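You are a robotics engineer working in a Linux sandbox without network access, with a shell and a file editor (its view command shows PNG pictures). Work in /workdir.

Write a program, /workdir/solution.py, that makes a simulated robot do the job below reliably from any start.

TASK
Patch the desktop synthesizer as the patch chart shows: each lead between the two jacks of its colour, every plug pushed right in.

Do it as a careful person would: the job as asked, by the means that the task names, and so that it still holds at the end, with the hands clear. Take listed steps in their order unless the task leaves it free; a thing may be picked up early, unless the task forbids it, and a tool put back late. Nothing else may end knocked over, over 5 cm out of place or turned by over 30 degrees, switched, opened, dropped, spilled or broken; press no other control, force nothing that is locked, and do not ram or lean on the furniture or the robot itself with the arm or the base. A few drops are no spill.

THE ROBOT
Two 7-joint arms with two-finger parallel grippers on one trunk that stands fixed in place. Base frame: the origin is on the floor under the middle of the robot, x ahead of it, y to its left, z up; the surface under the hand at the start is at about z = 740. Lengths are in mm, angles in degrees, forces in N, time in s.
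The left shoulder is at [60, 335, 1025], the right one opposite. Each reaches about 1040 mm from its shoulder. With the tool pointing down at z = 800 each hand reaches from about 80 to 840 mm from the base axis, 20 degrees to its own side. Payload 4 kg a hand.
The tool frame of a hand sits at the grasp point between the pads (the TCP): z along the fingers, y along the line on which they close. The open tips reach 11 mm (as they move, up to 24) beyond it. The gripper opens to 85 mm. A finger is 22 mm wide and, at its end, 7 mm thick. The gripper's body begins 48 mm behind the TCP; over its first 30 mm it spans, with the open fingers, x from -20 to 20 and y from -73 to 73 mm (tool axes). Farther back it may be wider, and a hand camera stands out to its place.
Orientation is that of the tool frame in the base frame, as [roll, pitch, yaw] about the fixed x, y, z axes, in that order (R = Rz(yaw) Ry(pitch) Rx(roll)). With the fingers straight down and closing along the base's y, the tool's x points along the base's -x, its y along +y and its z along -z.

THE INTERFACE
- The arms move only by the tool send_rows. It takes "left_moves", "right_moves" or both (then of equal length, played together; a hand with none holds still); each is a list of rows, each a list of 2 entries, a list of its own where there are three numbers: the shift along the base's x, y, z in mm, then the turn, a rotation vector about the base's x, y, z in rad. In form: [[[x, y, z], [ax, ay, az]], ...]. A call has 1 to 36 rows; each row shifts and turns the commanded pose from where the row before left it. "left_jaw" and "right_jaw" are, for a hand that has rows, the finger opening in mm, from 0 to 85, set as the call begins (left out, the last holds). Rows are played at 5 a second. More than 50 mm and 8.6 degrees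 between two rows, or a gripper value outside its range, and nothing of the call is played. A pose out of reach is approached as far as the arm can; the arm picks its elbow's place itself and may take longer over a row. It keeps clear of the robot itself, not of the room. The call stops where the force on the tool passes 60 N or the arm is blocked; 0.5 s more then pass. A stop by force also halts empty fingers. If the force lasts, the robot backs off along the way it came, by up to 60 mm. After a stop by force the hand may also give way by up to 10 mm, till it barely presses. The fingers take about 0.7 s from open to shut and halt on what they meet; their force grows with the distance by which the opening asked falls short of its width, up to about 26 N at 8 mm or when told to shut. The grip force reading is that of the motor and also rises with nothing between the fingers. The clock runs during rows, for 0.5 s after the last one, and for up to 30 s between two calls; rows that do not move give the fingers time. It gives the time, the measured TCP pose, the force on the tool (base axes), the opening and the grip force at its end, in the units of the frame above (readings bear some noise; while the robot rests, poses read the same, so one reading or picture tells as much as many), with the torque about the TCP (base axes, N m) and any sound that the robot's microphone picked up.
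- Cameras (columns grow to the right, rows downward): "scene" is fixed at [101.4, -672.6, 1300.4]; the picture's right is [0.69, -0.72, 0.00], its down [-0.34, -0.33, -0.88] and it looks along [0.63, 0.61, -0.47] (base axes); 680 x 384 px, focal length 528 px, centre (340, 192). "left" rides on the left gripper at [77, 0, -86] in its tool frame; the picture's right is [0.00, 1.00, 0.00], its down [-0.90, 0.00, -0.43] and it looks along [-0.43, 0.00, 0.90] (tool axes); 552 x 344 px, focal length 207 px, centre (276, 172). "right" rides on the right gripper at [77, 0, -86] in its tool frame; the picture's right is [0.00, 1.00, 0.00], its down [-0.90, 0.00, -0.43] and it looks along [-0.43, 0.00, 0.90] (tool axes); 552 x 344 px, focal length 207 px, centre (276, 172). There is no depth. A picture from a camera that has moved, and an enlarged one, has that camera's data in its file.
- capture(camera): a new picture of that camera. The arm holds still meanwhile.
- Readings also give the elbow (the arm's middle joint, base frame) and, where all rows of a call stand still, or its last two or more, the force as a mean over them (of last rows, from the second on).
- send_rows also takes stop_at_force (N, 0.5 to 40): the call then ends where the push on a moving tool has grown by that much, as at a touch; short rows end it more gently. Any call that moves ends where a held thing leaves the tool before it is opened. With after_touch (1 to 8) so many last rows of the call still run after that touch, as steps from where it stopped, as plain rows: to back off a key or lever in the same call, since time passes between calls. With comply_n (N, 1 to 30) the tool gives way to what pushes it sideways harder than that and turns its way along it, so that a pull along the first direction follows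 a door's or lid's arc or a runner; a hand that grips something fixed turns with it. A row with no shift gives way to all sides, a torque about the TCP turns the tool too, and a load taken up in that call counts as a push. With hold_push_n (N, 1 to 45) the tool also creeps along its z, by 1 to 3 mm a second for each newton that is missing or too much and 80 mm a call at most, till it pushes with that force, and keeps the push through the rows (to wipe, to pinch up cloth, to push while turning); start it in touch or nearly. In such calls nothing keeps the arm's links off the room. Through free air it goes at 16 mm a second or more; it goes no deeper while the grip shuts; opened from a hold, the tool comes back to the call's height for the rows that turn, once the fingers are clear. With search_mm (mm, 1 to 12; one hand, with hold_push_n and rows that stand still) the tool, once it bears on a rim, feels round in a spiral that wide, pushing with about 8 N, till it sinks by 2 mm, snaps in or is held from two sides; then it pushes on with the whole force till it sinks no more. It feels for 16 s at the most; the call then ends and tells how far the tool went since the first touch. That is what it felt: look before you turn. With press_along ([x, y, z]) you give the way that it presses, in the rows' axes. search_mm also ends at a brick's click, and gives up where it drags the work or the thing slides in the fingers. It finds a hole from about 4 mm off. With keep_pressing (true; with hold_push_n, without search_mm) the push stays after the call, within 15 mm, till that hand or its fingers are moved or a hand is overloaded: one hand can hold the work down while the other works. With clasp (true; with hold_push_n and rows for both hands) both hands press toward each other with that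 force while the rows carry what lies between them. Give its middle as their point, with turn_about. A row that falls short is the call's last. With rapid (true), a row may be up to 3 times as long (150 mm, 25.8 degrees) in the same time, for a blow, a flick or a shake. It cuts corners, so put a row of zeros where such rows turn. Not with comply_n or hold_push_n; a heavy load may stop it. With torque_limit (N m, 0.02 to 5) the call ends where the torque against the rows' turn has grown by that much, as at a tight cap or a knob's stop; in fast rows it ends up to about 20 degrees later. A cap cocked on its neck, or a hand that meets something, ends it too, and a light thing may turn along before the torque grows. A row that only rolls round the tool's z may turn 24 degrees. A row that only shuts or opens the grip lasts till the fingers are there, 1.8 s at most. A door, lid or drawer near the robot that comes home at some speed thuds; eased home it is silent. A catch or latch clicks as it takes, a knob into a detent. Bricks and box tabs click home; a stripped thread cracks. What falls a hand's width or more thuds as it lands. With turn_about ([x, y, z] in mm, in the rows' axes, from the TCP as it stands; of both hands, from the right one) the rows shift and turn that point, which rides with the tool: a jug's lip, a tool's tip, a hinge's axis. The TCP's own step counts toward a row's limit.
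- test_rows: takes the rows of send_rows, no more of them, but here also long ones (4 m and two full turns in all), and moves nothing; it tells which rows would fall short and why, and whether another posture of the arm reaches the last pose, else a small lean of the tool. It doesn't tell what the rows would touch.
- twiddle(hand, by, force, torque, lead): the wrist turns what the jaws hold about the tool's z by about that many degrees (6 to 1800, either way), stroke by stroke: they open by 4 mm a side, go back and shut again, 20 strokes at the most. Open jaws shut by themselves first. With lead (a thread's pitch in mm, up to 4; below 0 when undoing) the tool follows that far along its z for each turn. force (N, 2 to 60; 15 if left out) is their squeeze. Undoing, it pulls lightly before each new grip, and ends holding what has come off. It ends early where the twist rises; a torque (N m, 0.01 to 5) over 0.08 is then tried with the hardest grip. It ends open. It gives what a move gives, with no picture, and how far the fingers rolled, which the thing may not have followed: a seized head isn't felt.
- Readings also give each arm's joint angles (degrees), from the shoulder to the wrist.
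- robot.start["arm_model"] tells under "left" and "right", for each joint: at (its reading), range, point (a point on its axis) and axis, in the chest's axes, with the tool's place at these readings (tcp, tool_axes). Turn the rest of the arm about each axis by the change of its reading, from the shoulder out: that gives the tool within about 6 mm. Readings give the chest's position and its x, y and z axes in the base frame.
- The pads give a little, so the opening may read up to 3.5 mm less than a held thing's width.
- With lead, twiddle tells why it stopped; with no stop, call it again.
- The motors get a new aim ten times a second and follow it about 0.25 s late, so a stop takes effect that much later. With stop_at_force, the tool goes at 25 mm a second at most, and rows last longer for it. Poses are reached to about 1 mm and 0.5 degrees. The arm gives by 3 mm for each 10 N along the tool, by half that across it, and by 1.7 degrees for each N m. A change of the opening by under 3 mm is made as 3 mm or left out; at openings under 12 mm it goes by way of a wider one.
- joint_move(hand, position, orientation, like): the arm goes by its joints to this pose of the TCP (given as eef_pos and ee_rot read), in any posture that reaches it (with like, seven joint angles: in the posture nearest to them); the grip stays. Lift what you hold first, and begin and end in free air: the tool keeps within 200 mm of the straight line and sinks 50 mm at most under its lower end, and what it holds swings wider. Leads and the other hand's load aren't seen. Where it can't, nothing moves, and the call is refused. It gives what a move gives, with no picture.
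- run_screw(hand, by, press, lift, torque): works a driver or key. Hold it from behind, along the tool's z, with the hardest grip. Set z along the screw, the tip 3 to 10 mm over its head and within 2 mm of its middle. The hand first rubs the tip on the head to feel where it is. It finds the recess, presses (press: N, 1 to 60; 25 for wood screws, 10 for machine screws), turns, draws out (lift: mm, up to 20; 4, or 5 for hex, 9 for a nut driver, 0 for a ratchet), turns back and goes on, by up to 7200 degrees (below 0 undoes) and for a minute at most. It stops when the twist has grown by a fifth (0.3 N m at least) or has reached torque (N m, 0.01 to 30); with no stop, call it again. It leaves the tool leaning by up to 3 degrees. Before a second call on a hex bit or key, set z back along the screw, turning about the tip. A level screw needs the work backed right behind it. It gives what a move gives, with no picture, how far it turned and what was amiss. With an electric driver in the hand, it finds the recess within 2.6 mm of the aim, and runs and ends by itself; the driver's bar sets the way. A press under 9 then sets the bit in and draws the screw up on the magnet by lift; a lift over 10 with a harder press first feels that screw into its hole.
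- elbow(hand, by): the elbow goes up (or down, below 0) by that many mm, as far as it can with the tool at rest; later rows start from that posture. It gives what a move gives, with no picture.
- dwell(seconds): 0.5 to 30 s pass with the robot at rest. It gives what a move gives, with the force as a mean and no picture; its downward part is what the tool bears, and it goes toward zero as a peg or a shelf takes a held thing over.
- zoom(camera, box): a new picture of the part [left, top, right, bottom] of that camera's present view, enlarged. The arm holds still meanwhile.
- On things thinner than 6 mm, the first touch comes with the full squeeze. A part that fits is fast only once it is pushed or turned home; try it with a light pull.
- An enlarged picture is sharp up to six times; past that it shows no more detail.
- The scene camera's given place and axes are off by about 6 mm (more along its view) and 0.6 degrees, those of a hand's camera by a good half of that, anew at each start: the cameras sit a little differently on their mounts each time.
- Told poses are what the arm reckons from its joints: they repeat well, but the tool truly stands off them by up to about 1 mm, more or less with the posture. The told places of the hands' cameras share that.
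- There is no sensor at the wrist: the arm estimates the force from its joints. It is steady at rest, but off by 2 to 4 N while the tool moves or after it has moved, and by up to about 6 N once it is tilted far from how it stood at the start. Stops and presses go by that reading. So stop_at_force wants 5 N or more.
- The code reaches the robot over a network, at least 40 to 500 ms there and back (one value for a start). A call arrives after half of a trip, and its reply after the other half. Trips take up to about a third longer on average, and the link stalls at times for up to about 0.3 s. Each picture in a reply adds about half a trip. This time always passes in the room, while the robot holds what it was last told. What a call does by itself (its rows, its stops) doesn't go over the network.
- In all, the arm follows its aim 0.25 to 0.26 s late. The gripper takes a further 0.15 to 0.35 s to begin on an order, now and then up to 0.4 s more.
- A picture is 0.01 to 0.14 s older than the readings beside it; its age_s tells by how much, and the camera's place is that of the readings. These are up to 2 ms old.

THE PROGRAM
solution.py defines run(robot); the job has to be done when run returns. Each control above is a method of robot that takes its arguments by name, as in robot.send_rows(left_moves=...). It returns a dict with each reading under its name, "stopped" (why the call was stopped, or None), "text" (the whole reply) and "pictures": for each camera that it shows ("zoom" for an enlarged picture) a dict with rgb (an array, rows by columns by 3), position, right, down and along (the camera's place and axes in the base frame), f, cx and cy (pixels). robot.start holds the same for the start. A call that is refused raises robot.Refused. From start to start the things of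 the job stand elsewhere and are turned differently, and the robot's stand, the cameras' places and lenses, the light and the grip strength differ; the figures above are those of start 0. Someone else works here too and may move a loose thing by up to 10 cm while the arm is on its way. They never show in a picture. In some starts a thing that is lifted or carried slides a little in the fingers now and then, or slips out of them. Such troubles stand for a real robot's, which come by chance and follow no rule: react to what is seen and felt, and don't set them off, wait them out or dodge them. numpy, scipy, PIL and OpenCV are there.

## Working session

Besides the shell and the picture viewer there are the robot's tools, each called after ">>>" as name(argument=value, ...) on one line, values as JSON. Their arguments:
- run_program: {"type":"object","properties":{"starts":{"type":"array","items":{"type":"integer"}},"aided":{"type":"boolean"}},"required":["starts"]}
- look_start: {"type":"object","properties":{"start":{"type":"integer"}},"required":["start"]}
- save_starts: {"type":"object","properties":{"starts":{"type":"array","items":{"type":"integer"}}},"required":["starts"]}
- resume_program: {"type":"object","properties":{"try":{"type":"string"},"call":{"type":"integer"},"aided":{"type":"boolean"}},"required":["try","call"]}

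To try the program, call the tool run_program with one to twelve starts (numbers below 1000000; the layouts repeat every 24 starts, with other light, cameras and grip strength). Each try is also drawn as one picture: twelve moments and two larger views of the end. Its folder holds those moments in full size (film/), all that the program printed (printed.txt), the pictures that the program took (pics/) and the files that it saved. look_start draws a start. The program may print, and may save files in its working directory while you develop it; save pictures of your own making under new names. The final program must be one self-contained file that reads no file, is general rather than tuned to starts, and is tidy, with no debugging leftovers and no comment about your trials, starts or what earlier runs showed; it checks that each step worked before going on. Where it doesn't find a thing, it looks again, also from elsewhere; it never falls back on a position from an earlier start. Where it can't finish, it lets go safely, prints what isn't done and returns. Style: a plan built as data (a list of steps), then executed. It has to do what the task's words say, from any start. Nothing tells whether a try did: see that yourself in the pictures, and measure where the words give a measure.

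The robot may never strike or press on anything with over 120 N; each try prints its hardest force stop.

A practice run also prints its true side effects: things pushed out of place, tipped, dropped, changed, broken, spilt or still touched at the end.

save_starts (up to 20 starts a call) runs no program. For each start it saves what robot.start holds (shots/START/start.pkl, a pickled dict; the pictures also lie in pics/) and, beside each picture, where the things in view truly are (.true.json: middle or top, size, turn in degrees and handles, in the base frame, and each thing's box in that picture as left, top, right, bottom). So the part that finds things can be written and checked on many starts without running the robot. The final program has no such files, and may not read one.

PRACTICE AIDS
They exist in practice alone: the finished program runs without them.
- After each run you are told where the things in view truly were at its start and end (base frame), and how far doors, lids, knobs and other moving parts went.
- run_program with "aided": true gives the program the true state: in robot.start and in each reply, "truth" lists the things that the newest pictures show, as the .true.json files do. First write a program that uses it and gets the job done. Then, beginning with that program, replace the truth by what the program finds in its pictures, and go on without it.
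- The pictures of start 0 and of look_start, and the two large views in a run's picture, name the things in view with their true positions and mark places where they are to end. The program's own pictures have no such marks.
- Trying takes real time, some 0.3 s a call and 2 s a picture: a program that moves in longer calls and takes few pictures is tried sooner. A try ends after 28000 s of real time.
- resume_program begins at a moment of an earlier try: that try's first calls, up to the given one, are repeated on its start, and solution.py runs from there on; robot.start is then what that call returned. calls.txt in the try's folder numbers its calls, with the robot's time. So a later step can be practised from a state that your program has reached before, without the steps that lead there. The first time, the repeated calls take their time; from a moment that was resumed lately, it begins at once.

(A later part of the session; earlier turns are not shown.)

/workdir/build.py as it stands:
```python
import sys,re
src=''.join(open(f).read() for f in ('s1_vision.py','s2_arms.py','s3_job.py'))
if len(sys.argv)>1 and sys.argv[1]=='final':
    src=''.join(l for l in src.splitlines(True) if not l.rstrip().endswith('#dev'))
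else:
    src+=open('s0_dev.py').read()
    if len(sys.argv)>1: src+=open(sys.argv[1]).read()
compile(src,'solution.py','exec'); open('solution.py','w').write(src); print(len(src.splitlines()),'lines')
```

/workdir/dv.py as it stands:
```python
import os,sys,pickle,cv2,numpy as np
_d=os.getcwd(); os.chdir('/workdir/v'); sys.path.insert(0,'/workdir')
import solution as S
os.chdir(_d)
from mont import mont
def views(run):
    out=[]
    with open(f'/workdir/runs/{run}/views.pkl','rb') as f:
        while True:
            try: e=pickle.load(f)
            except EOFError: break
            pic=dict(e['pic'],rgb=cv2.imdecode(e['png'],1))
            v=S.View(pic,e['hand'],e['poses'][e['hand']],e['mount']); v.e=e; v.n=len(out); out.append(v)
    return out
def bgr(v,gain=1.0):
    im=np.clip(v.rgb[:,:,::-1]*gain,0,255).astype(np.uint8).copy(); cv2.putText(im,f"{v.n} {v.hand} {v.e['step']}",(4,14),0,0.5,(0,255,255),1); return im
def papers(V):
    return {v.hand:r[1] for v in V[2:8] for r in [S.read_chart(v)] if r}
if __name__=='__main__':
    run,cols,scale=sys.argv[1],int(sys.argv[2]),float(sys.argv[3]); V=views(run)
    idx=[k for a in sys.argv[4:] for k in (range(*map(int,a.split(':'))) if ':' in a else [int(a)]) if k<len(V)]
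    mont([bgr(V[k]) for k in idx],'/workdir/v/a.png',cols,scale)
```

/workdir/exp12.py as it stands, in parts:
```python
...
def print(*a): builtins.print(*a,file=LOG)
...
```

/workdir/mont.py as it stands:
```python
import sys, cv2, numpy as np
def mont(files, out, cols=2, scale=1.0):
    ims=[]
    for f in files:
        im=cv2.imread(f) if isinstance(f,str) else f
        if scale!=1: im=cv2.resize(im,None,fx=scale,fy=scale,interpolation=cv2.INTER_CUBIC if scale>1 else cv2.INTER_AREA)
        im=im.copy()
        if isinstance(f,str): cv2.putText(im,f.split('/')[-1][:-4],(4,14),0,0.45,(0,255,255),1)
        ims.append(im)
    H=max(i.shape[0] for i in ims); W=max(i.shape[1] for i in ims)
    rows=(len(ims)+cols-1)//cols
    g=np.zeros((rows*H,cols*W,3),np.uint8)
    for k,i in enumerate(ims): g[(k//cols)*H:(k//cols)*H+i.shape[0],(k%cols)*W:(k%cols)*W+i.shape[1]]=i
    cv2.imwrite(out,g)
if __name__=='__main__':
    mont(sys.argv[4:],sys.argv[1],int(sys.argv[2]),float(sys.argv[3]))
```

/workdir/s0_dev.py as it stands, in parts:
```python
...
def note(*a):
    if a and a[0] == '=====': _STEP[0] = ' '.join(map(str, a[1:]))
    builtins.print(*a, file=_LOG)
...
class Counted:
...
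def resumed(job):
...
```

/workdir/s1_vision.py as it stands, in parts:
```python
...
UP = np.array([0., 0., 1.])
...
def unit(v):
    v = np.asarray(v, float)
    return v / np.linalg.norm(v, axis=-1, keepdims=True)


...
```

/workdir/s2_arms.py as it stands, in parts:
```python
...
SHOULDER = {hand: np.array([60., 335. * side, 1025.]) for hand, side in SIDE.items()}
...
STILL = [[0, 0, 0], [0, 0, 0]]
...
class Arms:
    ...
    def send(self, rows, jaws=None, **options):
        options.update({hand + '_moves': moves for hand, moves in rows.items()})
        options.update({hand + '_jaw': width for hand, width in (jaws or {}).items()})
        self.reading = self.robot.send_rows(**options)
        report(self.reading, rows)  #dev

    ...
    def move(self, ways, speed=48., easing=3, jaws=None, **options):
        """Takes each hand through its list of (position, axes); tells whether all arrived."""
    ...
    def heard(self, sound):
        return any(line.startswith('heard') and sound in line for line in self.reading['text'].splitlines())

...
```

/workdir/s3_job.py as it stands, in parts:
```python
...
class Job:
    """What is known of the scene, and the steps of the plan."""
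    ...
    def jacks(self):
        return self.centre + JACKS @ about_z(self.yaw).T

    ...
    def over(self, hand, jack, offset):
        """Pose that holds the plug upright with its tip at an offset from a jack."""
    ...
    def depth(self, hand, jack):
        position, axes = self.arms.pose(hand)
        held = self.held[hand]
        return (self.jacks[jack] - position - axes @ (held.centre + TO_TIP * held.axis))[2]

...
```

>>> run_program(starts=[0,8,10,27,42,61,77,95], aided=true)

```text
start 0: the program ran to its end; ended at 611 s after 331 calls; force stops 0; side effects: none; picture: runs/017_start0/film.png
truly, at the start (base frame, mm): red synth lead middle [660.0, -328.0, 756.0]; red patch plug middle [640.0, -220.0, 760.0], turned -178.0 degrees; red patch plug middle [678.0, -220.0, 760.0], turned 0.0 degrees; blue synth lead middle [730.0, 365.0, 756.0]; blue patch plug middle [712.0, 256.0, 760.0], turned 178.0 degrees; blue patch plug middle [750.0, 257.0, 760.0], turned 2.0 degrees; yellow synth lead middle [812.0, -327.0, 756.0]; yellow patch plug middle [792.0, -219.0, 760.0], turned -178.0 degrees; yellow patch plug middle [830.0, -219.0, 760.0], turned 0.0 degrees; green synth lead middle [578.0, 363.0, 756.0]; green patch plug middle [560.0, 255.0, 760.0], turned 178.0 degrees; green patch plug middle [598.0, 255.0, 760.0], turned 3.0 degrees; orange synth lead middle [806.0, 365.0, 756.0]; orange patch plug middle [788.0, 257.0, 760.0], turned 179.0 degrees; orange patch plug middle [826.0, 257.0, 760.0], turned 3.0 degrees; purple synth lead middle [736.0, -328.0, 756.0]
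truly, at the end (base frame, mm): red synth lead middle [680.0, 34.0, 827.0]; red patch plug middle [683.0, -35.0, 812.0], turned 9.0 degrees; red patch plug middle [633.0, 104.0, 816.0], turned 162.0 degrees; blue synth lead middle [685.0, -28.0, 842.0]; blue patch plug middle [634.0, -36.0, 816.0], turned -49.0 degrees; blue patch plug middle [684.0, -105.0, 809.0], turned 178.0 degrees; yellow synth lead middle [697.0, 96.0, 832.0]; yellow patch plug middle [682.0, 105.0, 815.0], turned 18.0 degrees; yellow patch plug middle [633.0, 141.0, 816.0], turned 161.0 degrees; green synth lead middle [700.0, 125.0, 848.0]; green patch plug middle [634.0, 175.0, 815.0], turned -28.0 degrees; green patch plug middle [684.0, 36.0, 816.0], turned 177.0 degrees; orange synth lead middle [690.0, 5.0, 820.0]; orange patch plug middle [634.0, 35.0, 810.0], turned -4.0 degrees; orange patch plug middle [684.0, -70.0, 815.0], turned -143.0 degrees; purple synth lead middle [701.0, -63.0, 834.0]
yel 7 12 0 19 | yer 7 18 0 16 | orl 2 19 32 12 | orr 7 13 0 17 | pul 7 12 0 19 | pur 11 19 32 12 | bll 11 19 0 17 | blr 7 12 32 12 | rel 8 11 0 18 | rer 1 16 32 14 | pir 0 11 0 18 | pil 11 19 0 17 | whr 11 18 0 18 | whl 0 14 32 12 | grl 11 19 0 17 | grr -2 6 0 19 real 2108

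start 8: the program ran to its end; ended at 104 s after 61 calls; force stops 0; side effects: patch green a on the floor; patch green b on the floor; patch orange a is still touched; picture: runs/017_start8/film.png
truly, at the start (base frame, mm): red synth lead middle [648.0, -126.0, 756.0]; red patch plug middle [634.0, -17.0, 760.0], turned 179.0 degrees; red patch plug middle [672.0, -18.0, 760.0], turned -3.0 degrees; blue synth lead middle [755.0, 563.0, 756.0]; blue patch plug middle [731.0, 455.0, 760.0], turned 175.0 degrees; blue patch plug middle [769.0, 454.0, 760.0], turned -1.0 degrees; yellow synth lead middle [800.0, -132.0, 756.0]; yellow patch plug middle [786.0, -24.0, 760.0], turned 179.0 degrees; yellow patch plug middle [824.0, -25.0, 760.0], turned -3.0 degrees; green synth lead middle [603.0, 569.0, 756.0]; green patch plug middle [579.0, 462.0, 760.0], turned 175.0 degrees; green patch plug middle [617.0, 460.0, 760.0], turned 0.0 degrees; orange synth lead middle [831.0, 559.0, 756.0]; orange patch plug middle [807.0, 452.0, 760.0], turned 176.0 degrees; orange patch plug middle [845.0, 450.0, 760.0], turned -1.0 degrees; purple synth lead middle [724.0, -129.0, 756.0]
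truly, at the end (base frame, mm): red synth lead middle [648.0, -126.0, 756.0]; red patch plug middle [634.0, -17.0, 760.0], turned 179.0 degrees; red patch plug middle [672.0, -18.0, 760.0], turned -5.0 degrees; blue synth lead middle [791.0, 618.0, 755.0]; blue patch plug middle [905.0, 485.0, 749.0], turned 155.0 degrees; blue patch plug middle [776.0, 792.0, 746.0], turned -3.0 degrees; yellow synth lead middle [800.0, -132.0, 756.0]; yellow patch plug middle [786.0, -24.0, 760.0], turned 179.0 degrees; yellow patch plug middle [824.0, -25.0, 760.0], turned -4.0 degrees; green synth lead middle [458.0, 453.0, 2.0]; green patch plug middle [537.0, 548.0, 6.0], turned 158.0 degrees; green patch plug middle [409.0, 567.0, 6.0], turned 1.0 degrees; orange synth lead middle [830.0, 536.0, 1012.0]; orange patch plug middle [808.0, 499.0, 1100.0], turned -21.0 degrees; orange patch plug middle [847.0, 552.0, 822.0], turned -58.0 degrees; purple synth lead middle [724.0, -129.0, 756.0]
Not done: the hanging orange plug was not seen at rest
 real 479

start 10: the program ran to its end; ended at 663 s after 325 calls; force stops 0; side effects: none; picture: runs/017_start10/film.png
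truly, at the start (base frame, mm): red synth lead middle [658.0, -226.0, 756.0]; red patch plug middle [638.0, -118.0, 760.0], turned -178.0 degrees; red patch plug middle [676.0, -118.0, 760.0], turned 0.0 degrees; blue synth lead middle [726.0, 467.0, 756.0]; blue patch plug middle [709.0, 359.0, 760.0], turned 178.0 degrees; blue patch plug middle [747.0, 359.0, 760.0], turned 2.0 degrees; yellow synth lead middle [810.0, -224.0, 756.0]; yellow patch plug middle [790.0, -116.0, 760.0], turned -178.0 degrees; yellow patch plug middle [828.0, -116.0, 760.0], turned 0.0 degrees; green synth lead middle [574.0, 465.0, 756.0]; green patch plug middle [557.0, 357.0, 760.0], turned 178.0 degrees; green patch plug middle [595.0, 357.0, 760.0], turned 3.0 degrees; orange synth lead middle [802.0, 468.0, 756.0]; orange patch plug middle [785.0, 360.0, 760.0], turned 179.0 degrees; orange patch plug middle [823.0, 360.0, 760.0], turned 3.0 degrees; purple synth lead middle [734.0, -225.0, 756.0]
truly, at the end (base frame, mm): red synth lead middle [675.0, 135.0, 828.0]; red patch plug middle [671.0, 64.0, 816.0], turned 27.0 degrees; red patch plug middle [625.0, 204.0, 809.0], turned 180.0 degrees; blue synth lead middle [698.0, 60.0, 832.0]; blue patch plug middle [644.0, 91.0, 819.0], turned -34.0 degrees; blue patch plug middle [673.0, -6.0, 809.0], turned 177.0 degrees; yellow synth lead middle [688.0, 194.0, 829.0]; yellow patch plug middle [673.0, 204.0, 809.0], turned 15.0 degrees; yellow patch plug middle [625.0, 239.0, 809.0], turned 166.0 degrees; green synth lead middle [721.0, 238.0, 827.0]; green patch plug middle [657.0, 294.0, 808.0], turned -43.0 degrees; green patch plug middle [690.0, 121.0, 818.0], turned 172.0 degrees; orange synth lead middle [685.0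, 109.0, 823.0]; orange patch plug middle [624.0, 134.0, 809.0], turned -28.0 degrees; orange patch plug middle [674.0, 30.0, 816.0], turned -152.0 degrees; purple synth lead middle [693.0, 40.0, 833.0]
yel 8 15 32 11 | yer 9 15 32 13 | orl 8 13 32 11 | orr 8 11 0 17 | pul 1 14 32 11 | pur 9 17 0 18 | bll 11 16 32 11 | blr 8 14 32 12 | rel 8 14 32 11 | rer 1 10 0 18 | pir -1 -1 0 21 | pil 2 19 0 21 | whr 1 18 0 14 | whl 2 17 32 13 | grl 2 11 0 9 | grr -1 0 0 31 real 2957

start 27: the program ran to its end; ended at 555 s after 290 calls; force stops 0; side effects: patch white a on the floor; patch white b on the floor; picture: runs/017_start27/film.png
truly, at the start (base frame, mm): red synth lead middle [644.0, -259.0, 756.0]; red patch plug middle [626.0, -150.0, 760.0], turned -179.0 degrees; red patch plug middle [664.0, -150.0, 760.0], turned -1.0 degrees; blue synth lead middle [724.0, 434.0, 756.0]; blue patch plug middle [705.0, 325.0, 760.0], turned 177.0 degrees; blue patch plug middle [742.0, 325.0, 760.0], turned 1.0 degrees; yellow synth lead middle [796.0, -259.0, 756.0]; yellow patch plug middle [778.0, -151.0, 760.0], turned -179.0 degrees; yellow patch plug middle [816.0, -151.0, 760.0], turned -1.0 degrees; green synth lead middle [572.0, 434.0, 756.0]; green patch plug middle [553.0, 326.0, 760.0], turned 177.0 degrees; green patch plug middle [590.0, 326.0, 760.0], turned 2.0 degrees; orange synth lead middle [800.0, 433.0, 756.0]; orange patch plug middle [781.0, 325.0, 760.0], turned 178.0 degrees; orange patch plug middle [818.0, 325.0, 760.0], turned 2.0 degrees; purple synth lead middle [720.0, -259.0, 756.0]
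truly, at the end (base frame, mm): red synth lead middle [669.0, 94.0, 843.0]; red patch plug middle [671.0, 35.0, 815.0], turned 21.0 degrees; red patch plug middle [625.0, 175.0, 809.0], turned -178.0 degrees; blue synth lead middle [690.0, 29.0, 830.0]; blue patch plug middle [624.0, 35.0, 810.0], turned -10.0 degrees; blue patch plug middle [672.0, -35.0, 809.0], turned -178.0 degrees; yellow synth lead middle [688.0, 167.0, 831.0]; yellow patch plug middle [672.0, 175.0, 815.0], turned 16.0 degrees; yellow patch plug middle [625.0, 210.0, 809.0], turned 176.0 degrees; green synth lead middle [691.0, 195.0, 845.0]; green patch plug middle [625.0, 245.0, 809.0], turned -17.0 degrees; green patch plug middle [672.0, 106.0, 812.0], turned 178.0 degrees; orange synth lead middle [680.0, 67.0, 815.0]; orange patch plug middle [624.0, 105.0, 810.0], turned -64.0 degrees; orange patch plug middle [672.0, 0.0, 809.0], turned -159.0 degrees; purple synth lead middle [692.0, -1.0, 835.0]
Not done: the white plug was not gripped
orl 8 13 32 13 | orr 9 15 32 11 | yel 0 13 32 12 | yer 7 15 0 16 | bll 9 14 32 12 | blr 7 13 32 12 | pul 0 14 32 12 | pur 9 19 32 14 | pir 9 14 32 12 | pil 10 15 32 12 | rel 0 14 32 12 | rer 0 11 0 19 | grl 9 14 32 12 | grr 6 14 32 15 real 1727

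start 42: the program ran to its end; ended at 650 s after 358 calls; force stops 0; side effects: none; picture: runs/017_start42/film.png
truly, at the start (base frame, mm): red synth lead middle [664.0, -257.0, 756.0]; red patch plug middle [642.0, -149.0, 760.0], turned -177.0 degrees; red patch plug middle [680.0, -148.0, 760.0], turned 1.0 degrees; blue synth lead middle [720.0, 438.0, 756.0]; blue patch plug middle [704.0, 329.0, 760.0], turned 179.0 degrees; blue patch plug middle [742.0, 330.0, 760.0], turned 3.0 degrees; yellow synth lead middle [816.0, -253.0, 756.0]; green synth lead middle [568.0, 433.0, 756.0]; green patch plug middle [552.0, 324.0, 760.0], turned 179.0 degrees; green patch plug middle [590.0, 326.0, 760.0], turned 4.0 degrees; orange synth lead middle [796.0, 440.0, 756.0]; orange patch plug middle [780.0, 331.0, 760.0], turned -180.0 degrees; orange patch plug middle [818.0, 332.0, 760.0], turned 4.0 degrees; purple synth lead middle [740.0, -255.0, 756.0]; purple patch plug middle [718.0, -147.0, 760.0], turned -177.0 degrees; white synth lead middle [588.0, -259.0, 756.0]
truly, at the end (base frame, mm): red synth lead middle [683.0, 101.0, 829.0]; red patch plug middle [681.0, 37.0, 816.0], turned 4.0 degrees; red patch plug middle [629.0, 176.0, 809.0], turned 170.0 degrees; blue synth lead middle [707.0, 24.0, 830.0]; blue patch plug middle [633.0, 36.0, 812.0], turned -26.0 degrees; blue patch plug middle [684.0, -32.0, 809.0], turned 179.0 degrees; yellow synth lead middle [690.0, 169.0, 828.0]; yellow patch plug middle [677.0, 177.0, 815.0], turned 34.0 degrees; yellow patch plug middle [628.0, 211.0, 809.0], turned 170.0 degrees; green synth lead middle [694.0, 194.0, 850.0]; green patch plug middle [628.0, 246.0, 815.0], turned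 -26.0 degrees; green patch plug middle [680.0, 107.0, 809.0], turned -136.0 degrees; orange synth lead middle [691.0, 82.0, 816.0]; orange patch plug middle [630.0, 105.0, 816.0], turned -37.0 degrees; orange patch plug middle [683.0, 2.0, 809.0], turned -173.0 degrees; purple synth lead middle [695.0, 9.0, 835.0]
yel 6 12 32 12 | yer 9 14 0 16 | orl 9 18 0 19 | orr -2 14 32 12 | pul -1 14 32 12 | pur 10 20 0 17 | bll 12 20 0 16 | blr -1 13 32 12 | rel 7 19 32 12 | rer 5 17 0 18 | pir -1 14 32 12 | pil 3 18 0 20 | whr 9 15 0 19 | whl 8 13 32 13 | grl 12 20 0 18 | grr 0 14 32 12 real 2322

start 61: the program ran to its end; ended at 323 s after 205 calls; force stops 0; side effects: patch green a on the floor; patch green b on the floor; patch pink a on the floor; patch pink b on the floor; patch red a is still touched; picture: runs/017_start61/film.png
truly, at the start (base frame, mm): red synth lead middle [663.0, -334.0, 756.0]; red patch plug middle [642.0, -226.0, 760.0], turned -178.0 degrees; red patch plug middle [680.0, -226.0, 760.0], turned 0.0 degrees; blue synth lead middle [727.0, 360.0, 756.0]; blue patch plug middle [710.0, 251.0, 760.0], turned 179.0 degrees; blue patch plug middle [748.0, 252.0, 760.0], turned 2.0 degrees; yellow synth lead middle [815.0, -332.0, 756.0]; yellow patch plug middle [794.0, -224.0, 760.0], turned -178.0 degrees; yellow patch plug middle [832.0, -223.0, 760.0], turned 0.0 degrees; green synth lead middle [575.0, 357.0, 756.0]; green patch plug middle [558.0, 249.0, 760.0], turned 178.0 degrees; green patch plug middle [596.0, 249.0, 760.0], turned 3.0 degrees; orange synth lead middle [803.0, 361.0, 756.0]; orange patch plug middle [786.0, 252.0, 760.0], turned 179.0 degrees; orange patch plug middle [824.0, 253.0,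 760.0], turned 3.0 degrees; purple synth lead middle [739.0, -333.0, 756.0]
truly, at the end (base frame, mm): red synth lead middle [551.0, -98.0, 1111.0]; red patch plug middle [526.0, -117.0, 1195.0], turned 38.0 degrees; red patch plug middle [554.0, -54.0, 924.0], turned 158.0 degrees; blue synth lead middle [705.0, -48.0, 849.0]; blue patch plug middle [636.0, -41.0, 815.0], turned -19.0 degrees; blue patch plug middle [685.0, -110.0, 809.0], turned 177.0 degrees; yellow synth lead middle [697.0, 90.0, 833.0]; yellow patch plug middle [681.0, 100.0, 815.0], turned -2.0 degrees; yellow patch plug middle [633.0, 134.0, 809.0], turned 179.0 degrees; green synth lead middle [439.0, 177.0, 2.0]; green patch plug middle [549.0, 294.0, 6.0], turned -34.0 degrees; green patch plug middle [279.0, 197.0, 6.0], turned 73.0 degrees; orange synth lead middle [700.0, -2.0, 841.0]; orange patch plug middle [635.0, 29.0, 809.0], turned -38.0 degrees; orange patch plug middle [685.0, -75.0, 815.0], turned -147.0 degrees; purple synth lead middle [702.0, -73.0, 847.0]
Not done: the hanging red plug was not seen at rest
yel 8 14 32 11 | yer 7 16 0 18 | orl 10 19 32 11 | orr 7 20 0 18 | pul 1 14 32 11 | pur 10 19 0 17 | bll 11 19 0 18 | blr 9 14 32 12 real 957

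start 77: the program ran to its end; ended at 535 s after 328 calls; force stops 0; side effects: none; picture: runs/017_start77/film.png
truly, at the start (base frame, mm): red synth lead middle [648.0, -310.0, 756.0]; red patch plug middle [629.0, -202.0, 760.0], turned -179.0 degrees; red patch plug middle [667.0, -202.0, 760.0], turned -1.0 degrees; blue synth lead middle [724.0, 382.0, 756.0]; blue patch plug middle [705.0, 274.0, 760.0], turned 178.0 degrees; blue patch plug middle [743.0, 274.0, 760.0], turned 1.0 degrees; yellow synth lead middle [800.0, -310.0, 756.0]; yellow patch plug middle [781.0, -202.0, 760.0], turned -179.0 degrees; yellow patch plug middle [819.0, -202.0, 760.0], turned -1.0 degrees; green synth lead middle [572.0, 382.0, 756.0]; green patch plug middle [553.0, 274.0, 760.0], turned 177.0 degrees; green patch plug middle [591.0, 274.0, 760.0], turned 2.0 degrees; orange synth lead middle [800.0, 382.0, 756.0]; orange patch plug middle [781.0, 274.0, 760.0], turned 178.0 degrees; orange patch plug middle [819.0, 274.0, 760.0], turned 2.0 degrees; purple synth lead middle [724.0, -310.0, 756.0]
truly, at the end (base frame, mm): red synth lead middle [686.0, 41.0, 832.0]; red patch plug middle [674.0, -16.0, 815.0], turned 23.0 degrees; red patch plug middle [627.0, 124.0, 809.0], turned 178.0 degrees; blue synth lead middle [688.0, -16.0, 834.0]; blue patch plug middle [627.0, -16.0, 810.0], turned -15.0 degrees; blue patch plug middle [675.0, -86.0, 809.0], turned 177.0 degrees; yellow synth lead middle [689.0, 117.0, 836.0]; yellow patch plug middle [674.0, 124.0, 815.0], turned 22.0 degrees; yellow patch plug middle [627.0, 159.0, 809.0], turned 179.0 degrees; green synth lead middle [694.0, 143.0, 835.0]; green patch plug middle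 [626.0, 194.0, 810.0], turned -13.0 degrees; green patch plug middle [675.0, 54.0, 814.0], turned 177.0 degrees; orange synth lead middle [687.0, 22.0, 820.0]; orange patch plug middle [626.0, 54.0, 810.0], turned -14.0 degrees; orange patch plug middle [675.0, -51.0, 809.0], turned -133.0 degrees; purple synth lead middle [695.0, -42.0, 837.0]
orl 11 16 32 13 | orr 8 13 32 13 | yel 6 13 32 13 | yer 9 11 0 17 | bll 11 16 32 13 | blr 6 11 32 12 | pul 8 14 32 13 | pur 11 14 0 17 | rel 8 13 32 13 | rer 5 12 0 17 | pir 7 13 32 12 | pil 8 16 32 13 | grl 4 16 32 12 | grr -1 8 0 17 | whr 9 18 32 16 | whl 0 13 32 13 real 1628

start 95: the program ran to its end; ended at 613 s after 326 calls; force stops 0; side effects: none; picture: runs/017_start95/film.png
truly, at the start (base frame, mm): red synth lead middle [664.0, -219.0, 756.0]; red patch plug middle [645.0, -111.0, 760.0], turned -179.0 degrees; red patch plug middle [683.0, -111.0, 760.0], turned -1.0 degrees; blue synth lead middle [740.0, 473.0, 756.0]; blue patch plug middle [721.0, 365.0, 760.0], turned 178.0 degrees; blue patch plug middle [759.0, 365.0, 760.0], turned 1.0 degrees; yellow synth lead middle [816.0, -219.0, 756.0]; yellow patch plug middle [797.0, -111.0, 760.0], turned -179.0 degrees; yellow patch plug middle [835.0, -111.0, 760.0], turned -1.0 degrees; green synth lead middle [588.0, 473.0, 756.0]; green patch plug middle [569.0, 365.0, 760.0], turned 177.0 degrees; green patch plug middle [607.0, 365.0, 760.0], turned 2.0 degrees; orange synth lead middle [816.0, 473.0, 756.0]; orange patch plug middle [797.0, 365.0, 760.0], turned 178.0 degrees; orange patch plug middle [835.0, 365.0, 760.0], turned 2.0 degrees; purple synth lead middle [740.0, -219.0, 756.0]
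truly, at the end (base frame, mm): red synth lead middle [690.0, 142.0, 830.0]; red patch plug middle [690.0, 74.0, 815.0], turned 26.0 degrees; red patch plug middle [643.0, 215.0, 809.0], turned 176.0 degrees; blue synth lead middle [704.0, 63.0, 831.0]; blue patch plug middle [643.0, 75.0, 810.0], turned -38.0 degrees; blue patch plug middle [691.0, 5.0, 809.0], turned -162.0 degrees; yellow synth lead middle [706.0, 205.0, 830.0]; yellow patch plug middle [691.0, 215.0, 811.0], turned 13.0 degrees; yellow patch plug middle [643.0, 250.0, 809.0], turned 172.0 degrees; green synth lead middle [708.0, 234.0, 847.0]; green patch plug middle [643.0, 285.0, 809.0], turned -18.0 degrees; green patch plug middle [691.0, 144.0, 809.0], turned -177.0 degrees; orange synth lead middle [696.0, 117.0, 818.0]; orange patch plug middle [642.0, 145.0, 810.0], turned -47.0 degrees; orange patch plug middle [691.0, 40.0, 809.0], turned -135.0 degrees; purple synth lead middle [708.0, 39.0, 829.0]
yel 7 15 32 12 | yer 1 13 0 13 | orl 7 13 32 12 | orr 0 14 32 12 | pul 2 15 32 12 | pur 1 13 32 12 | bll 8 13 32 12 | blr 0 13 32 12 | rel 8 15 32 12 | rer 0 10 0 17 | pir 1 14 32 12 | pil 8 14 32 12 | whr 2 11 0 22 | whl 0 14 32 13 | grl 9 15 32 12 | grr 1 14 32 13 real 1960
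```

```bash
cd /workdir && sed -n '/===== plug_in yellow/,/===== pick orange/p;/===== plug_in orange/,/===== pick purple/p' runs/017_start0/log.txt | grep -v "^  pic" | cut -c1-215 | sed 's/; the commanded pose is now the measured one//'
```

```text
===== plug_in yellow
call 41
   t 67.0 l [621.8, 143.8, 851.5] [-179.7, 35.5, 160.2] F [-0.4, 0.2, 0.8] w 11.3 q [-11, 44, -42, 111, 102, 24, 91]
   t 67.0 r [666.0, -36.0, 965.9] [-179.7, 35.0, -159.7] F [-1.2, 0.1, 2.0] w 11.6 q [-5, 48, -62, 86, 74, 50, 122]
   t 69.6 l [623.7, 144.4, 837.6] [-179.8, 35.8, 160.2] F [-0.7, 2.7, 1.3] w 10.7 q [-11, 46, -42, 112, 108, 25, 86]
   !! stopped in row 8 (left hand): the force on the tool changed by as much as was asked; the commanded pose now lies on the row's line, as far along as the tool got ["stopped in row 8 (left hand): the force on the
touched yellow left 1 6.814803517042918
   t 72.3 l [624.0, 144.1, 837.1] [179.8, 36.6, 159.9] F [-6.7, 4.1, 21.9] w 10.7 q [-11, 46, -43, 112, 112, 26, 84]
pushed yellow left 1 22 7.1322374006944855 False
   t 75.0 l [625.6, 143.4, 832.6] [179.6, 37.1, 159.7] F [-6.9, 3.2, 30.4] w 10.7 q [-11, 48, -44, 112, 115, 28, 82]
pushed yellow left 1 32 11.513109440931515 False
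   t 76.7 l [626.8, 143.7, 831.4] [179.6, 37.1, 159.7] F [0.2, -0.3, 2.6] w 23.5 q [-11, 48, -44, 112, 115, 28, 81]
   t 77.9 l [596.9, 154.1, 848.7] [-180.0, 35.5, 160.0] F [-0.2, 0.5, -0.2] w 23.5 q [-12, 42, -44, 116, 110, 25, 83]
standing [ 0.25  0.67 19.49] 0.879499652981758
SAY yel 7 12 0 19
   t 81.0 l [540.8, 279.7, 1020.9] [-179.7, 25.2, 179.9] F [1.1, -0.1, 0.4] w 23.5 q [-45, 25, -73, 105, 44, 50, 135]
   t 84.1 r [666.2, 99.4, 851.5] [179.7, 35.0, -160.1] F [-1.3, -0.7, 0.9] w 11.6 q [16, 61, -51, 76, 86, 48, 107]
   t 86.7 r [666.6, 99.4, 836.5] [179.7, 35.2, -160.1] F [0.5, 0.9, 0.4] w 11.6 q [16, 62, -50, 76, 87, 47, 105]
   !! stopped in row 8 (right hand): the force on the tool changed by as much as was asked; the commanded pose now lies on the row's line, as far along as the tool got ["stopped in row 8 (right hand): the force on t
touched yellow right 12 7.20735823590573
   t 89.4 r [668.6, 100.3, 831.3] [179.9, 36.4, -160.2] F [-6.1, -5.0, 21.1] w 11.6 q [17, 62, -48, 77, 90, 46, 102]
pushed yellow right 12 22 12.022728449425713 False
   t 92.0 r [670.0, 100.6, 824.9] [179.8, 37.1, -160.3] F [-7.6, -7.2, 32.4] w 11.6 q [17, 63, -47, 78, 91, 44, 100]
pushed yellow right 12 32 18.189122165807753 False
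   t 94.2 r [670.2, 100.2, 825.2] [179.6, 37.2, -160.3] F [-0.9, -0.5, 2.2] w 24.1 q [17, 62, -46, 78, 91, 44, 100]
   t 95.4 r [640.4, 89.8, 830.9] [-179.9, 35.2, -160.0] F [-1.1, -1.3, 0.3] w 24.4 q [17, 59, -47, 83, 89, 45, 98]
standing [-0.29  0.8  16.12] 0.8404011815786361
SAY yer 7 18 0 16
   t 99.5 r [539.8, -258.7, 1020.3] [-179.7, 24.9, -179.7] F [-0.6, 0.9, 0.8] w 24.4 q [-42, 28, -76, 104, 49, 54, 128]
===== pick orange
===== plug_in orange
call 78
   t 136.9 l [619.2, 41.0, 851.6] [179.5, 35.2, 159.8] F [-0.3, 0.7, 0.1] w 11.6 q [-2, 52, -54, 103, 98, 42, 93]
   t 136.9 r [672.8, -137.9, 965.9] [179.8, 37.6, -160.1] F [-0.5, 0.3, 2.0] w 11.6 q [-20, 43, -60, 96, 73, 37, 127]
   t 139.3 l [619.7, 41.1, 842.0] [-179.9, 35.3, 160.1] F [0.7, -0.2, 0.8] w 11.6 q [-2, 53, -53, 103, 100, 42, 91]
   !! stopped in row 7 (left hand): the force on the tool changed by as much as was asked; the commanded pose now lies on the row's line, as far along as the tool got ["stopped in row 7 (left hand): the force on the
touched orange left 4 1.6764579730906206
   t 148.9 l [616.1, 42.2, 833.2] [179.4, 37.0, 159.9] F [1.9, -0.5, 2.8] w 11.6 q [-1, 54, -51, 106, 106, 42, 84]
   !! stopped in row 6 (left hand): it sank and bears again, or is held from two sides ['the left tool went since the first touch: [-3.1, 1.1, -5.3]', 'stopped in row 6 (l
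searched orange left 4 9.921070548874475
   t 151.6 l [618.3, 41.3, 823.9] [179.1, 38.5, 159.6] F [-1.5, 2.4, 20.0] w 11.3 q [0, 55, -51, 107, 112, 42, 80]
   !! None ['heard: snap']
pushed orange left 4 22 18.698721630544355 True
   t 153.3 l [618.2, 41.4, 823.8] [179.1, 38.5, 159.6] F [0.6, -0.7, 1.1] w 24.1 q [0, 55, -50, 107, 112, 42, 80]
   t 154.5 l [588.9, 51.5, 845.9] [179.3, 37.2, 159.8] F [-0.3, 0.1, 1.2] w 24.1 q [-2, 50, -52, 111, 108, 42, 80]
standing [ 0.12  0.32 11.58] 0.8899824780225754
SAY orl 2 19 32 12
   t 158.0 l [540.6, 280.8, 1019.2] [179.8, 24.9, 179.7] F [1.0, 1.1, -0.4] w 24.1 q [-47, 29, -80, 105, 51, 54, 129]
   t 160.7 r [672.0, -73.8, 851.5] [179.8, 37.6, -160.2] F [-0.2, -0.7, 1.1] w 11.6 q [-4, 51, -45, 99, 97, 31, 97]
   t 163.3 r [672.4, -73.6, 836.1] [-180.0, 37.9, -160.1] F [0.3, -0.7, 1.7] w 11.6 q [-3, 53, -45, 99, 102, 32, 93]
   !! stopped in row 8 (right hand): the force on the tool changed by as much as was asked; the commanded pose now lies on the row's line, as far along as the tool got ["stopped in row 8 (right hand): the force on t
touched orange right 17 7.419910824335332
   t 166.0 r [673.6, -73.1, 834.6] [-179.7, 38.9, -159.9] F [-5.9, -3.3, 21.4] w 11.6 q [-3, 53, -45, 100, 106, 32, 90]
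pushed orange right 17 22 8.698042476847313 False
   t 168.6 r [674.8, -72.7, 830.1] [-179.5, 39.6, -159.8] F [-7.4, -4.8, 30.4] w 11.6 q [-3, 54, -45, 100, 109, 33, 87]
pushed orange right 17 32 13.034398269024507 False
   t 170.8 r [674.6, -72.7, 830.1] [-179.5, 39.9, -159.8] F [-0.8, 0.8, 1.5] w 24.4 q [-3, 54, -45, 101, 110, 33, 86]
   t 172.0 r [644.8, -83.7, 843.9] [-179.9, 37.5, -160.1] F [0.3, 0.8, 1.6] w 24.4 q [-4, 50, -45, 105, 104, 32, 89]
standing [-0.07  0.2  16.77] 0.8936176514625549
SAY orr 7 13 0 17
   t 175.4 r [540.3, -259.1, 1019.6] [179.9, 25.3, -179.8] F [-0.6, 0.5, 1.1] w 24.4 q [-41, 25, -72, 105, 46, 51, 131]
===== pick purple
```

```bash
cd /workdir && cat > t12.py <<'EOF'
import dv,cv2,numpy as np,sys,re
from mont import mont
S=dv.S
np.set_printoptions(precision=1,suppress=True,linewidth=200)
run=sys.argv[1]
V=dv.views(run)
E=[v for v in V if v.e['step'].startswith('examine')]
held=[(m[0],np.array(m[1].split(),float) if 0 else np.array(m[1].replace(',',' ').split(),float),np.array(m[2].replace(',',' ').split(),float)) for m in re.findall(r'held (\w+) Plug\(centre=array\(\[(.*?)\]\), axis=array\(\[(.*?)\]\)',open(f'runs/{run}/log.txt').read())]
ims=[]
for k in range(0,len(E),2):
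    own,side=E[k],E[k+1]; h=own.hand; c=own.e['step'].split()[1]; p,ax=own.e['poses'][h]
    T=[t for t in own.e['truth'] if c in t['name'] and 'plug' in t['name'] and np.linalg.norm(np.array(t['centre'])-p)<50]
    _,hc,ha=held[k//2]
    print(c,h,own.e['widths'][h],'assumed',hc-3*0+ha*2,round(np.degrees(np.arctan2(ha[0],ha[2])),1),'true',[((np.array(t['centre'])-p)@ax,t['tilt'],t['yaw']) for t in T])
    if k<12: ims+=[dv.bgr(own,1.3),dv.bgr(side,1.3)]
mont(ims,'/workdir/v/a.png',4,0.7)
EOF
python3 t12.py 017_start0
```

```text
yellow left 11.3 assumed [ 1.7  0.  24. ] 35.6 true [(array([ 1.9, -0.2, 25.5]), 2, 147.0)]
yellow right 11.6 assumed [-3.2  0.  26.5] 34.8 true [(array([-2.9,  0.3, 26.2]), 1, 45.0)]
orange left 11.6 assumed [-3.2  0.  26.5] 34.8 true [(array([-2.8,  0.3, 27.3]), 1, -44.0)]
orange right 11.6 assumed [ 2.4  0.  23. ] 37.7 true [(array([ 2.8,  0.1, 25.1]), 2, -135.0)]
purple left 11.3 assumed [ 2.4 -0.  23.2] 36.9 true []
purple right 11.6 assumed [-3.2  0.  26.5] 34.8 true []
blue left 11.6 assumed [-3.2  0.  26.5] 34.8 true [(array([-4.3, -0.4, 25.8]), 1, -40.0)]
blue right 10.7 assumed [ 2.4  0.  22.9] 36.9 true [(array([ 3.4,  0.9, 26.1]), 3, -156.0)]
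red left 10.7 assumed [ 2.7  0.  22.8] 36.4 true [(array([ 2.8,  0.3, 23.9]), 3, 157.0)]
red right 11.6 assumed [-3.2  0.  26.5] 34.8 true [(array([-3.1,  1. , 25.7]), 0, 43.0)]
pink left 11.6 assumed [-3.2  0.  26.5] 34.8 true []
pink right 11.3 assumed [ 2.  -0.  22.9] 40.5 true []
white left 10.7 assumed [ 2.7 -0.  23.7] 38.5 true []
white right 11.6 assumed [-3.2  0.  26.5] 34.8 true []
green left 11.6 assumed [-3.2  0.  26.5] 34.8 true [(array([-3.5,  0.1, 25. ]), 1, -45.0)]
green right 10.7 assumed [ 3.  -0.  22.6] 41.8 true [(array([ 4.1,  0.7, 26.6]), 4, -157.0)]
```

View /workdir/v/a.png

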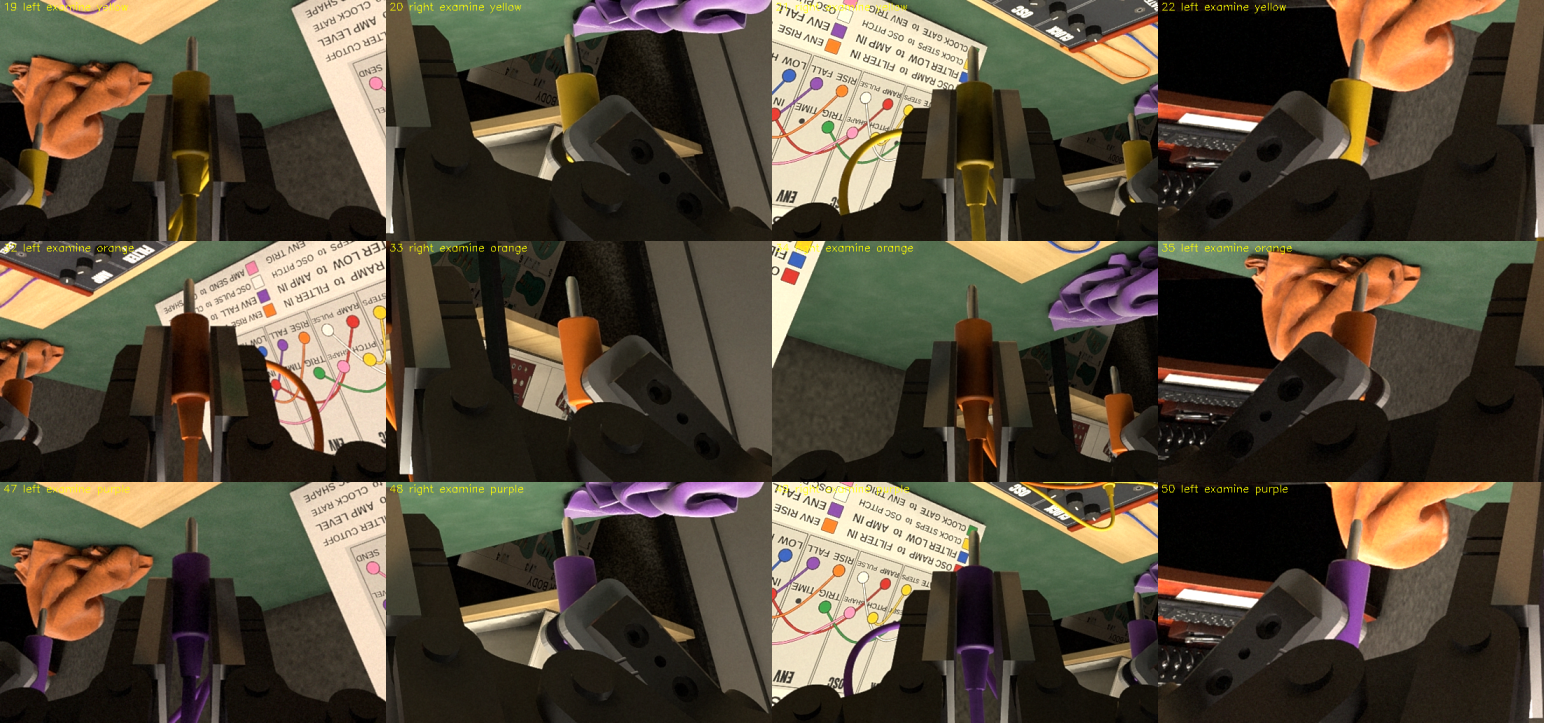

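```bash
cd /workdir && cat > e1.py <<'EOF'

RESUME=('017_start0',41)
def run(robot):
    job=Job(Counted(robot)); resumed(job); arms=job.arms
    h='left'; jack=1; colour='yellow'
    def tr(tag):
        r=robot.capture(camera=h)
        note('   >>',tag,'depth',round(job.depth(h,jack),1),'T',arms.reading[h+'_torque'],[(t['centre'],t['tilt'],t['yaw']) for t in r['truth'] if colour in t['name'] and 'plug' in t['name'] and t['centre'][2]<840])
    tr('start')
    arms.move({h:[job.over(h,jack,-22*UP)]},3,1,stop_at_force=6); tr('touch')
    for k in range(5):
        arms.send({h:[[[0,0,-1.5],[0,0,0]]]*3+[STILL]*0},comply_n=2); tr('comply')
        if arms.heard('snap'): break
    arms.send({h:[[[0,0,3],[0,0,0]]]*3}); tr('back')
EOF
python3 build.py e1.py
```

```text
895 lines
```

>>> resume_program(try="017_start0", call=42, aided=true)

```text
start 0: the program ran to its end; ended at 80 s after 16 calls; force stops 0; side effects: patch yellow a is still touched; patch yellow b is still touched; picture: runs/018_start0/film.png
truly, at the start (base frame, mm): red synth lead middle [660.0, -328.0, 756.0]; red patch plug middle [640.0, -220.0, 760.0], turned -178.0 degrees; red patch plug middle [678.0, -220.0, 760.0], turned 0.0 degrees; blue synth lead middle [730.0, 365.0, 756.0]; blue patch plug middle [712.0, 256.0, 760.0], turned 178.0 degrees; blue patch plug middle [750.0, 257.0, 760.0], turned 2.0 degrees; yellow synth lead middle [812.0, -327.0, 756.0]; yellow patch plug middle [792.0, -219.0, 760.0], turned -178.0 degrees; yellow patch plug middle [830.0, -219.0, 760.0], turned 0.0 degrees; green synth lead middle [578.0, 363.0, 756.0]; green patch plug middle [560.0, 255.0, 760.0], turned 178.0 degrees; green patch plug middle [598.0, 255.0, 760.0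], turned 3.0 degrees; orange synth lead middle [806.0, 365.0, 756.0]; orange patch plug middle [788.0, 257.0, 760.0], turned 179.0 degrees; orange patch plug middle [826.0, 257.0, 760.0], turned 3.0 degrees; purple synth lead middle [736.0, -328.0, 756.0]
truly, at the end (base frame, mm): red synth lead middle [660.0, -328.0, 756.0]; red patch plug middle [640.0, -220.0, 760.0], turned -175.0 degrees; red patch plug middle [678.0, -220.0, 760.0], turned 0.0 degrees; blue synth lead middle [730.0, 365.0, 756.0]; blue patch plug middle [712.0, 256.0, 760.0], turned 177.0 degrees; blue patch plug middle [750.0, 257.0, 760.0], turned 2.0 degrees; yellow synth lead middle [685.0, 38.0, 913.0]; yellow patch plug middle [682.0, -30.0, 947.0], turned 21.0 degrees; yellow patch plug middle [635.0, 140.0, 813.0], turned -176.0 degrees; green synth lead middle [578.0, 363.0, 756.0]; green patch plug middle [560.0, 255.0, 760.0], turned 177.0 degrees; green patch plug middle [598.0, 255.0, 760.0], turned 3.0 degrees; orange synth lead middle [806.0, 365.0, 756.0]; orange patch plug middle [788.0, 257.0, 760.0], turned 179.0 degrees; orange patch plug middle [826.0, 257.0, 760.0], turned 2.0 degrees; purple synth lead middle [736.0, -328.0, 756.0]
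```

```bash
cd /workdir && cat runs/018*/log.txt | cut -c1-230
```

```text
   >> start depth -7.5 T [-0.04, 0.06, 0.09] [([634.0, 139.0, 830.0], 1, 172.0)]
   t 70.5 l [623.6, 144.7, 837.5] [-179.8, 35.6, 160.2] F [-0.1, 0.5, 2.7] w 11.3 q [-11, 46, -42, 111, 108, 25, 87]
   !! stopped in row 7 (left hand): the force on the tool changed by as much as was asked; the commanded pose now lies on the row's line, as far along as the tool got ["stopped in row 7 (left hand): the force on the tool changed b
   >> touch depth 7.0 T [0.07, 0.26, 0.09] [([635.0, 140.0, 816.0], 3, 175.0)]
   t 72.1 l [623.2, 144.6, 837.4] [180.0, 35.9, 160.2] F [-1.2, 2.1, 7.8] w 11.3 q [-11, 46, -42, 112, 109, 26, 86]
   >> comply depth 7.0 T [0.06, 0.2, 0.06] [([635.0, 140.0, 816.0], 3, 176.0)]
   t 73.8 l [623.5, 144.5, 837.0] [180.0, 36.2, 160.0] F [-3.2, 1.3, 14.6] w 11.3 q [-11, 46, -43, 112, 110, 26, 85]
   >> comply depth 7.3 T [0.07, 0.16, 0.07] [([635.0, 140.0, 815.0], 4, 177.0)]
   t 75.3 l [623.9, 144.3, 836.7] [179.9, 36.6, 160.0] F [-4.5, 2.6, 20.8] w 10.7 q [-11, 46, -43, 112, 112, 27, 84]
   >> comply depth 7.5 T [0.04, 0.05, 0.09] [([635.0, 140.0, 815.0], 5, 179.0)]
   t 76.9 l [624.3, 143.9, 836.2] [179.8, 36.9, 159.9] F [-6.8, 4.1, 26.9] w 10.7 q [-11, 47, -44, 112, 113, 27, 82]
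   >> comply depth 8.0 T [-0.01, -0.05, 0.05] [([636.0, 139.0, 815.0], 6, 180.0)]
   t 78.5 l [624.6, 143.7, 830.6] [179.8, 36.9, 159.9] F [-4.7, 2.1, 24.3] w 10.7 q [-12, 48, -44, 112, 115, 28, 81]
   >> comply depth 13.6 T [0.09, -0.04, 0.1] [([635.0, 140.0, 813.0], 4, -176.0)]
   t 80.0 l [624.8, 143.7, 830.6] [-179.9, 36.5, 160.1] F [-0.2, -0.3, 10.4] w 10.7 q [-11, 48, -43, 112, 113, 27, 83]
   >> back depth 13.7 T [0.11, -0.07, 0.12] [([635.0, 140.0, 813.0], 4, -176.0)]
```

```bash
cd /workdir && cat > e1.py <<'EOF'

RESUME=('017_start0',41)
def run(robot):
    job=Job(Counted(robot)); resumed(job); arms=job.arms
    h='left'; jack=1; colour='yellow'
    def tr(tag):
        r=robot.capture(camera=h)
        note('   >>',tag,'depth',round(job.depth(h,jack),1),[(t['centre'],t['tilt'],t['yaw']) for t in r['truth'] if colour in t['name'] and 'plug' in t['name'] and t['centre'][2]<840])
    note(job.jacks[jack],job.over(h,jack,0*UP)[0])
    for s,c in ((0.35,0.07),(0.2,0.0),(0.55,0.07)):
        note('##### ',s,c)
        arms.move({h:[job.over(h,jack,6*UP)]},3,1);arms.move({h:[job.over(h,jack,6*UP)]},3,1)
        tr('start')
        arms.move({h:[job.over(h,jack,-7*UP)]},3,1); tr('touch')
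        rad=unit((job.jacks[jack]-SHOULDER[h])*[1,1,0]); n=0
        row=np.array([-2*UP-2*s*rad,np.radians(2*c)*np.cross(UP,rad)])
        for k in range(7):
            arms.send({h:[row.tolist()]*2}); tr('push'); n+=2
            if arms.heard('snap') or arms.reading[h+'_force'][2]>19: break
        arms.send({h:[(-row).tolist()]*n}); tr('back')
        arms.send({h:[[[0,0,4],[0,0,0]]]*6}); tr('out')
EOF
python3 build.py e1.py
```

```text
902 lines
```

>>> resume_program(try="017_start0", call=42, aided=true)

```text
start 0: the program crashed; ended at 68 s after 1 calls; force stops 0; side effects: patch yellow a is still touched; patch yellow b is still touched; picture: runs/019_start0/film.png
truly, at the start (base frame, mm): red synth lead middle [660.0, -328.0, 756.0]; red patch plug middle [640.0, -220.0, 760.0], turned -178.0 degrees; red patch plug middle [678.0, -220.0, 760.0], turned 0.0 degrees; blue synth lead middle [730.0, 365.0, 756.0]; blue patch plug middle [712.0, 256.0, 760.0], turned 178.0 degrees; blue patch plug middle [750.0, 257.0, 760.0], turned 2.0 degrees; yellow synth lead middle [812.0, -327.0, 756.0]; yellow patch plug middle [792.0, -219.0, 760.0], turned -178.0 degrees; yellow patch plug middle [830.0, -219.0, 760.0], turned 0.0 degrees; green synth lead middle [578.0, 363.0, 756.0]; green patch plug middle [560.0, 255.0, 760.0], turned 178.0 degrees; green patch plug middle [598.0, 255.0, 760.0], turned 3.0 degrees; orange synth lead middle [806.0, 365.0, 756.0]; orange patch plug middle [788.0, 257.0, 760.0], turned 179.0 degrees; orange patch plug middle [826.0, 257.0, 760.0], turned 3.0 degrees; purple synth lead middle [736.0, -328.0, 756.0]
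truly, at the end (base frame, mm): red synth lead middle [660.0, -328.0, 756.0]; red patch plug middle [640.0, -220.0, 760.0], turned -176.0 degrees; red patch plug middle [678.0, -220.0, 760.0], turned 0.0 degrees; blue synth lead middle [730.0, 365.0, 756.0]; yellow synth lead middle [684.0, 38.0, 919.0]; yellow patch plug middle [682.0, -30.0, 947.0], turned 21.0 degrees; yellow patch plug middle [634.0, 139.0, 830.0], turned 172.0 degrees; green synth lead middle [578.0, 363.0, 756.0]; green patch plug middle [560.0, 255.0, 760.0], turned 178.0 degrees; green patch plug middle [598.0, 255.0, 760.0], turned 3.0 degrees; orange synth lead middle [806.0, 365.0, 756.0]; purple synth lead middle [736.0, -328.0, 756.0]; purple patch plug middle [716.0, -220.0, 760.0], turned -176.0 degrees; purple patch plug middle [754.0, -219.0, 760.0], turned 0.0 degrees; white synth lead middle [584.0, -329.0, 756.0]; white patch plug middle [564.0, -221.0, 760.0], turned -177.0 degrees
Traceback (most recent call last):
  File "solution.py", line 890, in run
    note(job.jacks[jack],job.over(h,jack,0*UP)[0])
    ~~~~^^^^^^^^^^^^^^^^^^^^^^^^^^^^^^^^^^^^^^^^^^
  File "solution.py", line 831, in note
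    if a and a[0] == '=====': _STEP[0] = ' '.join(map(str, a[1:]))
             ^^^^^^^^^^^^^^^
ValueError: The truth value of an array with more than one element is ambiguous. Use a.any() or a.all()
```

```bash
cd /workdir && cat runs/019*/log.txt | cut -c1-130 | sed 's/ q \[.*//' | tr '\n' ' ' | sed 's/   t /\nt /g;s/#####/\n#####/g'
```

```text
(no output)
```

```bash
cd /workdir && sed -i "s/if a and a\[0\] == '=====':/if a and isinstance(a[0], str) and a[0] == '=====':/" s0_dev.py && python3 build.py e1.py; cat > lg.sh <<'EOF'
#!/bin/bash
cat runs/$1*/log.txt | cut -c1-130 | sed 's/ q \[.*//' | tr '\n' ' ' | sed 's/   t /\nt /g;s/#####/\n#####/g;s/  */ /g'
EOF
chmod +x lg.sh
```

```text
902 lines
```

>>> resume_program(try="017_start0", call=42, aided=true)

```text
start 0: the program ran to its end; ended at 108 s after 48 calls; force stops 0; side effects: patch yellow a is still touched; patch yellow b is still touched; picture: runs/020_start0/film.png
truly, at the start (base frame, mm): red synth lead middle [660.0, -328.0, 756.0]; red patch plug middle [640.0, -220.0, 760.0], turned -178.0 degrees; red patch plug middle [678.0, -220.0, 760.0], turned 0.0 degrees; blue synth lead middle [730.0, 365.0, 756.0]; blue patch plug middle [712.0, 256.0, 760.0], turned 178.0 degrees; blue patch plug middle [750.0, 257.0, 760.0], turned 2.0 degrees; yellow synth lead middle [812.0, -327.0, 756.0]; yellow patch plug middle [792.0, -219.0, 760.0], turned -178.0 degrees; yellow patch plug middle [830.0, -219.0, 760.0], turned 0.0 degrees; green synth lead middle [578.0, 363.0, 756.0]; green patch plug middle [560.0, 255.0, 760.0], turned 178.0 degrees; green patch plug middle [598.0, 255.0, 760.0], turned 3.0 degrees; orange synth lead middle [806.0, 365.0, 756.0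]; orange patch plug middle [788.0, 257.0, 760.0], turned 179.0 degrees; orange patch plug middle [826.0, 257.0, 760.0], turned 3.0 degrees; purple synth lead middle [736.0, -328.0, 756.0]
truly, at the end (base frame, mm): red synth lead middle [660.0, -328.0, 756.0]; red patch plug middle [640.0, -220.0, 760.0], turned -176.0 degrees; red patch plug middle [678.0, -220.0, 760.0], turned 0.0 degrees; blue synth lead middle [730.0, 365.0, 756.0]; blue patch plug middle [712.0, 256.0, 760.0], turned -180.0 degrees; blue patch plug middle [750.0, 257.0, 760.0], turned 1.0 degrees; yellow synth lead middle [686.0, 40.0, 923.0]; yellow patch plug middle [682.0, -30.0, 947.0], turned 21.0 degrees; yellow patch plug middle [635.0, 139.0, 839.0], turned -179.0 degrees; green synth lead middle [578.0, 363.0, 756.0]; green patch plug middle [560.0, 255.0, 760.0], turned 179.0 degrees; green patch plug middle [598.0, 255.0, 760.0], turned 2.0 degrees; orange synth lead middle [806.0, 365.0, 756.0]; orange patch plug middle [788.0, 257.0, 760.0], turned 180.0 degrees; orange patch plug middle [826.0, 257.0, 760.0], turned 3.0 degrees; purple synth lead middle [736.0, -328.0, 756.0]
```

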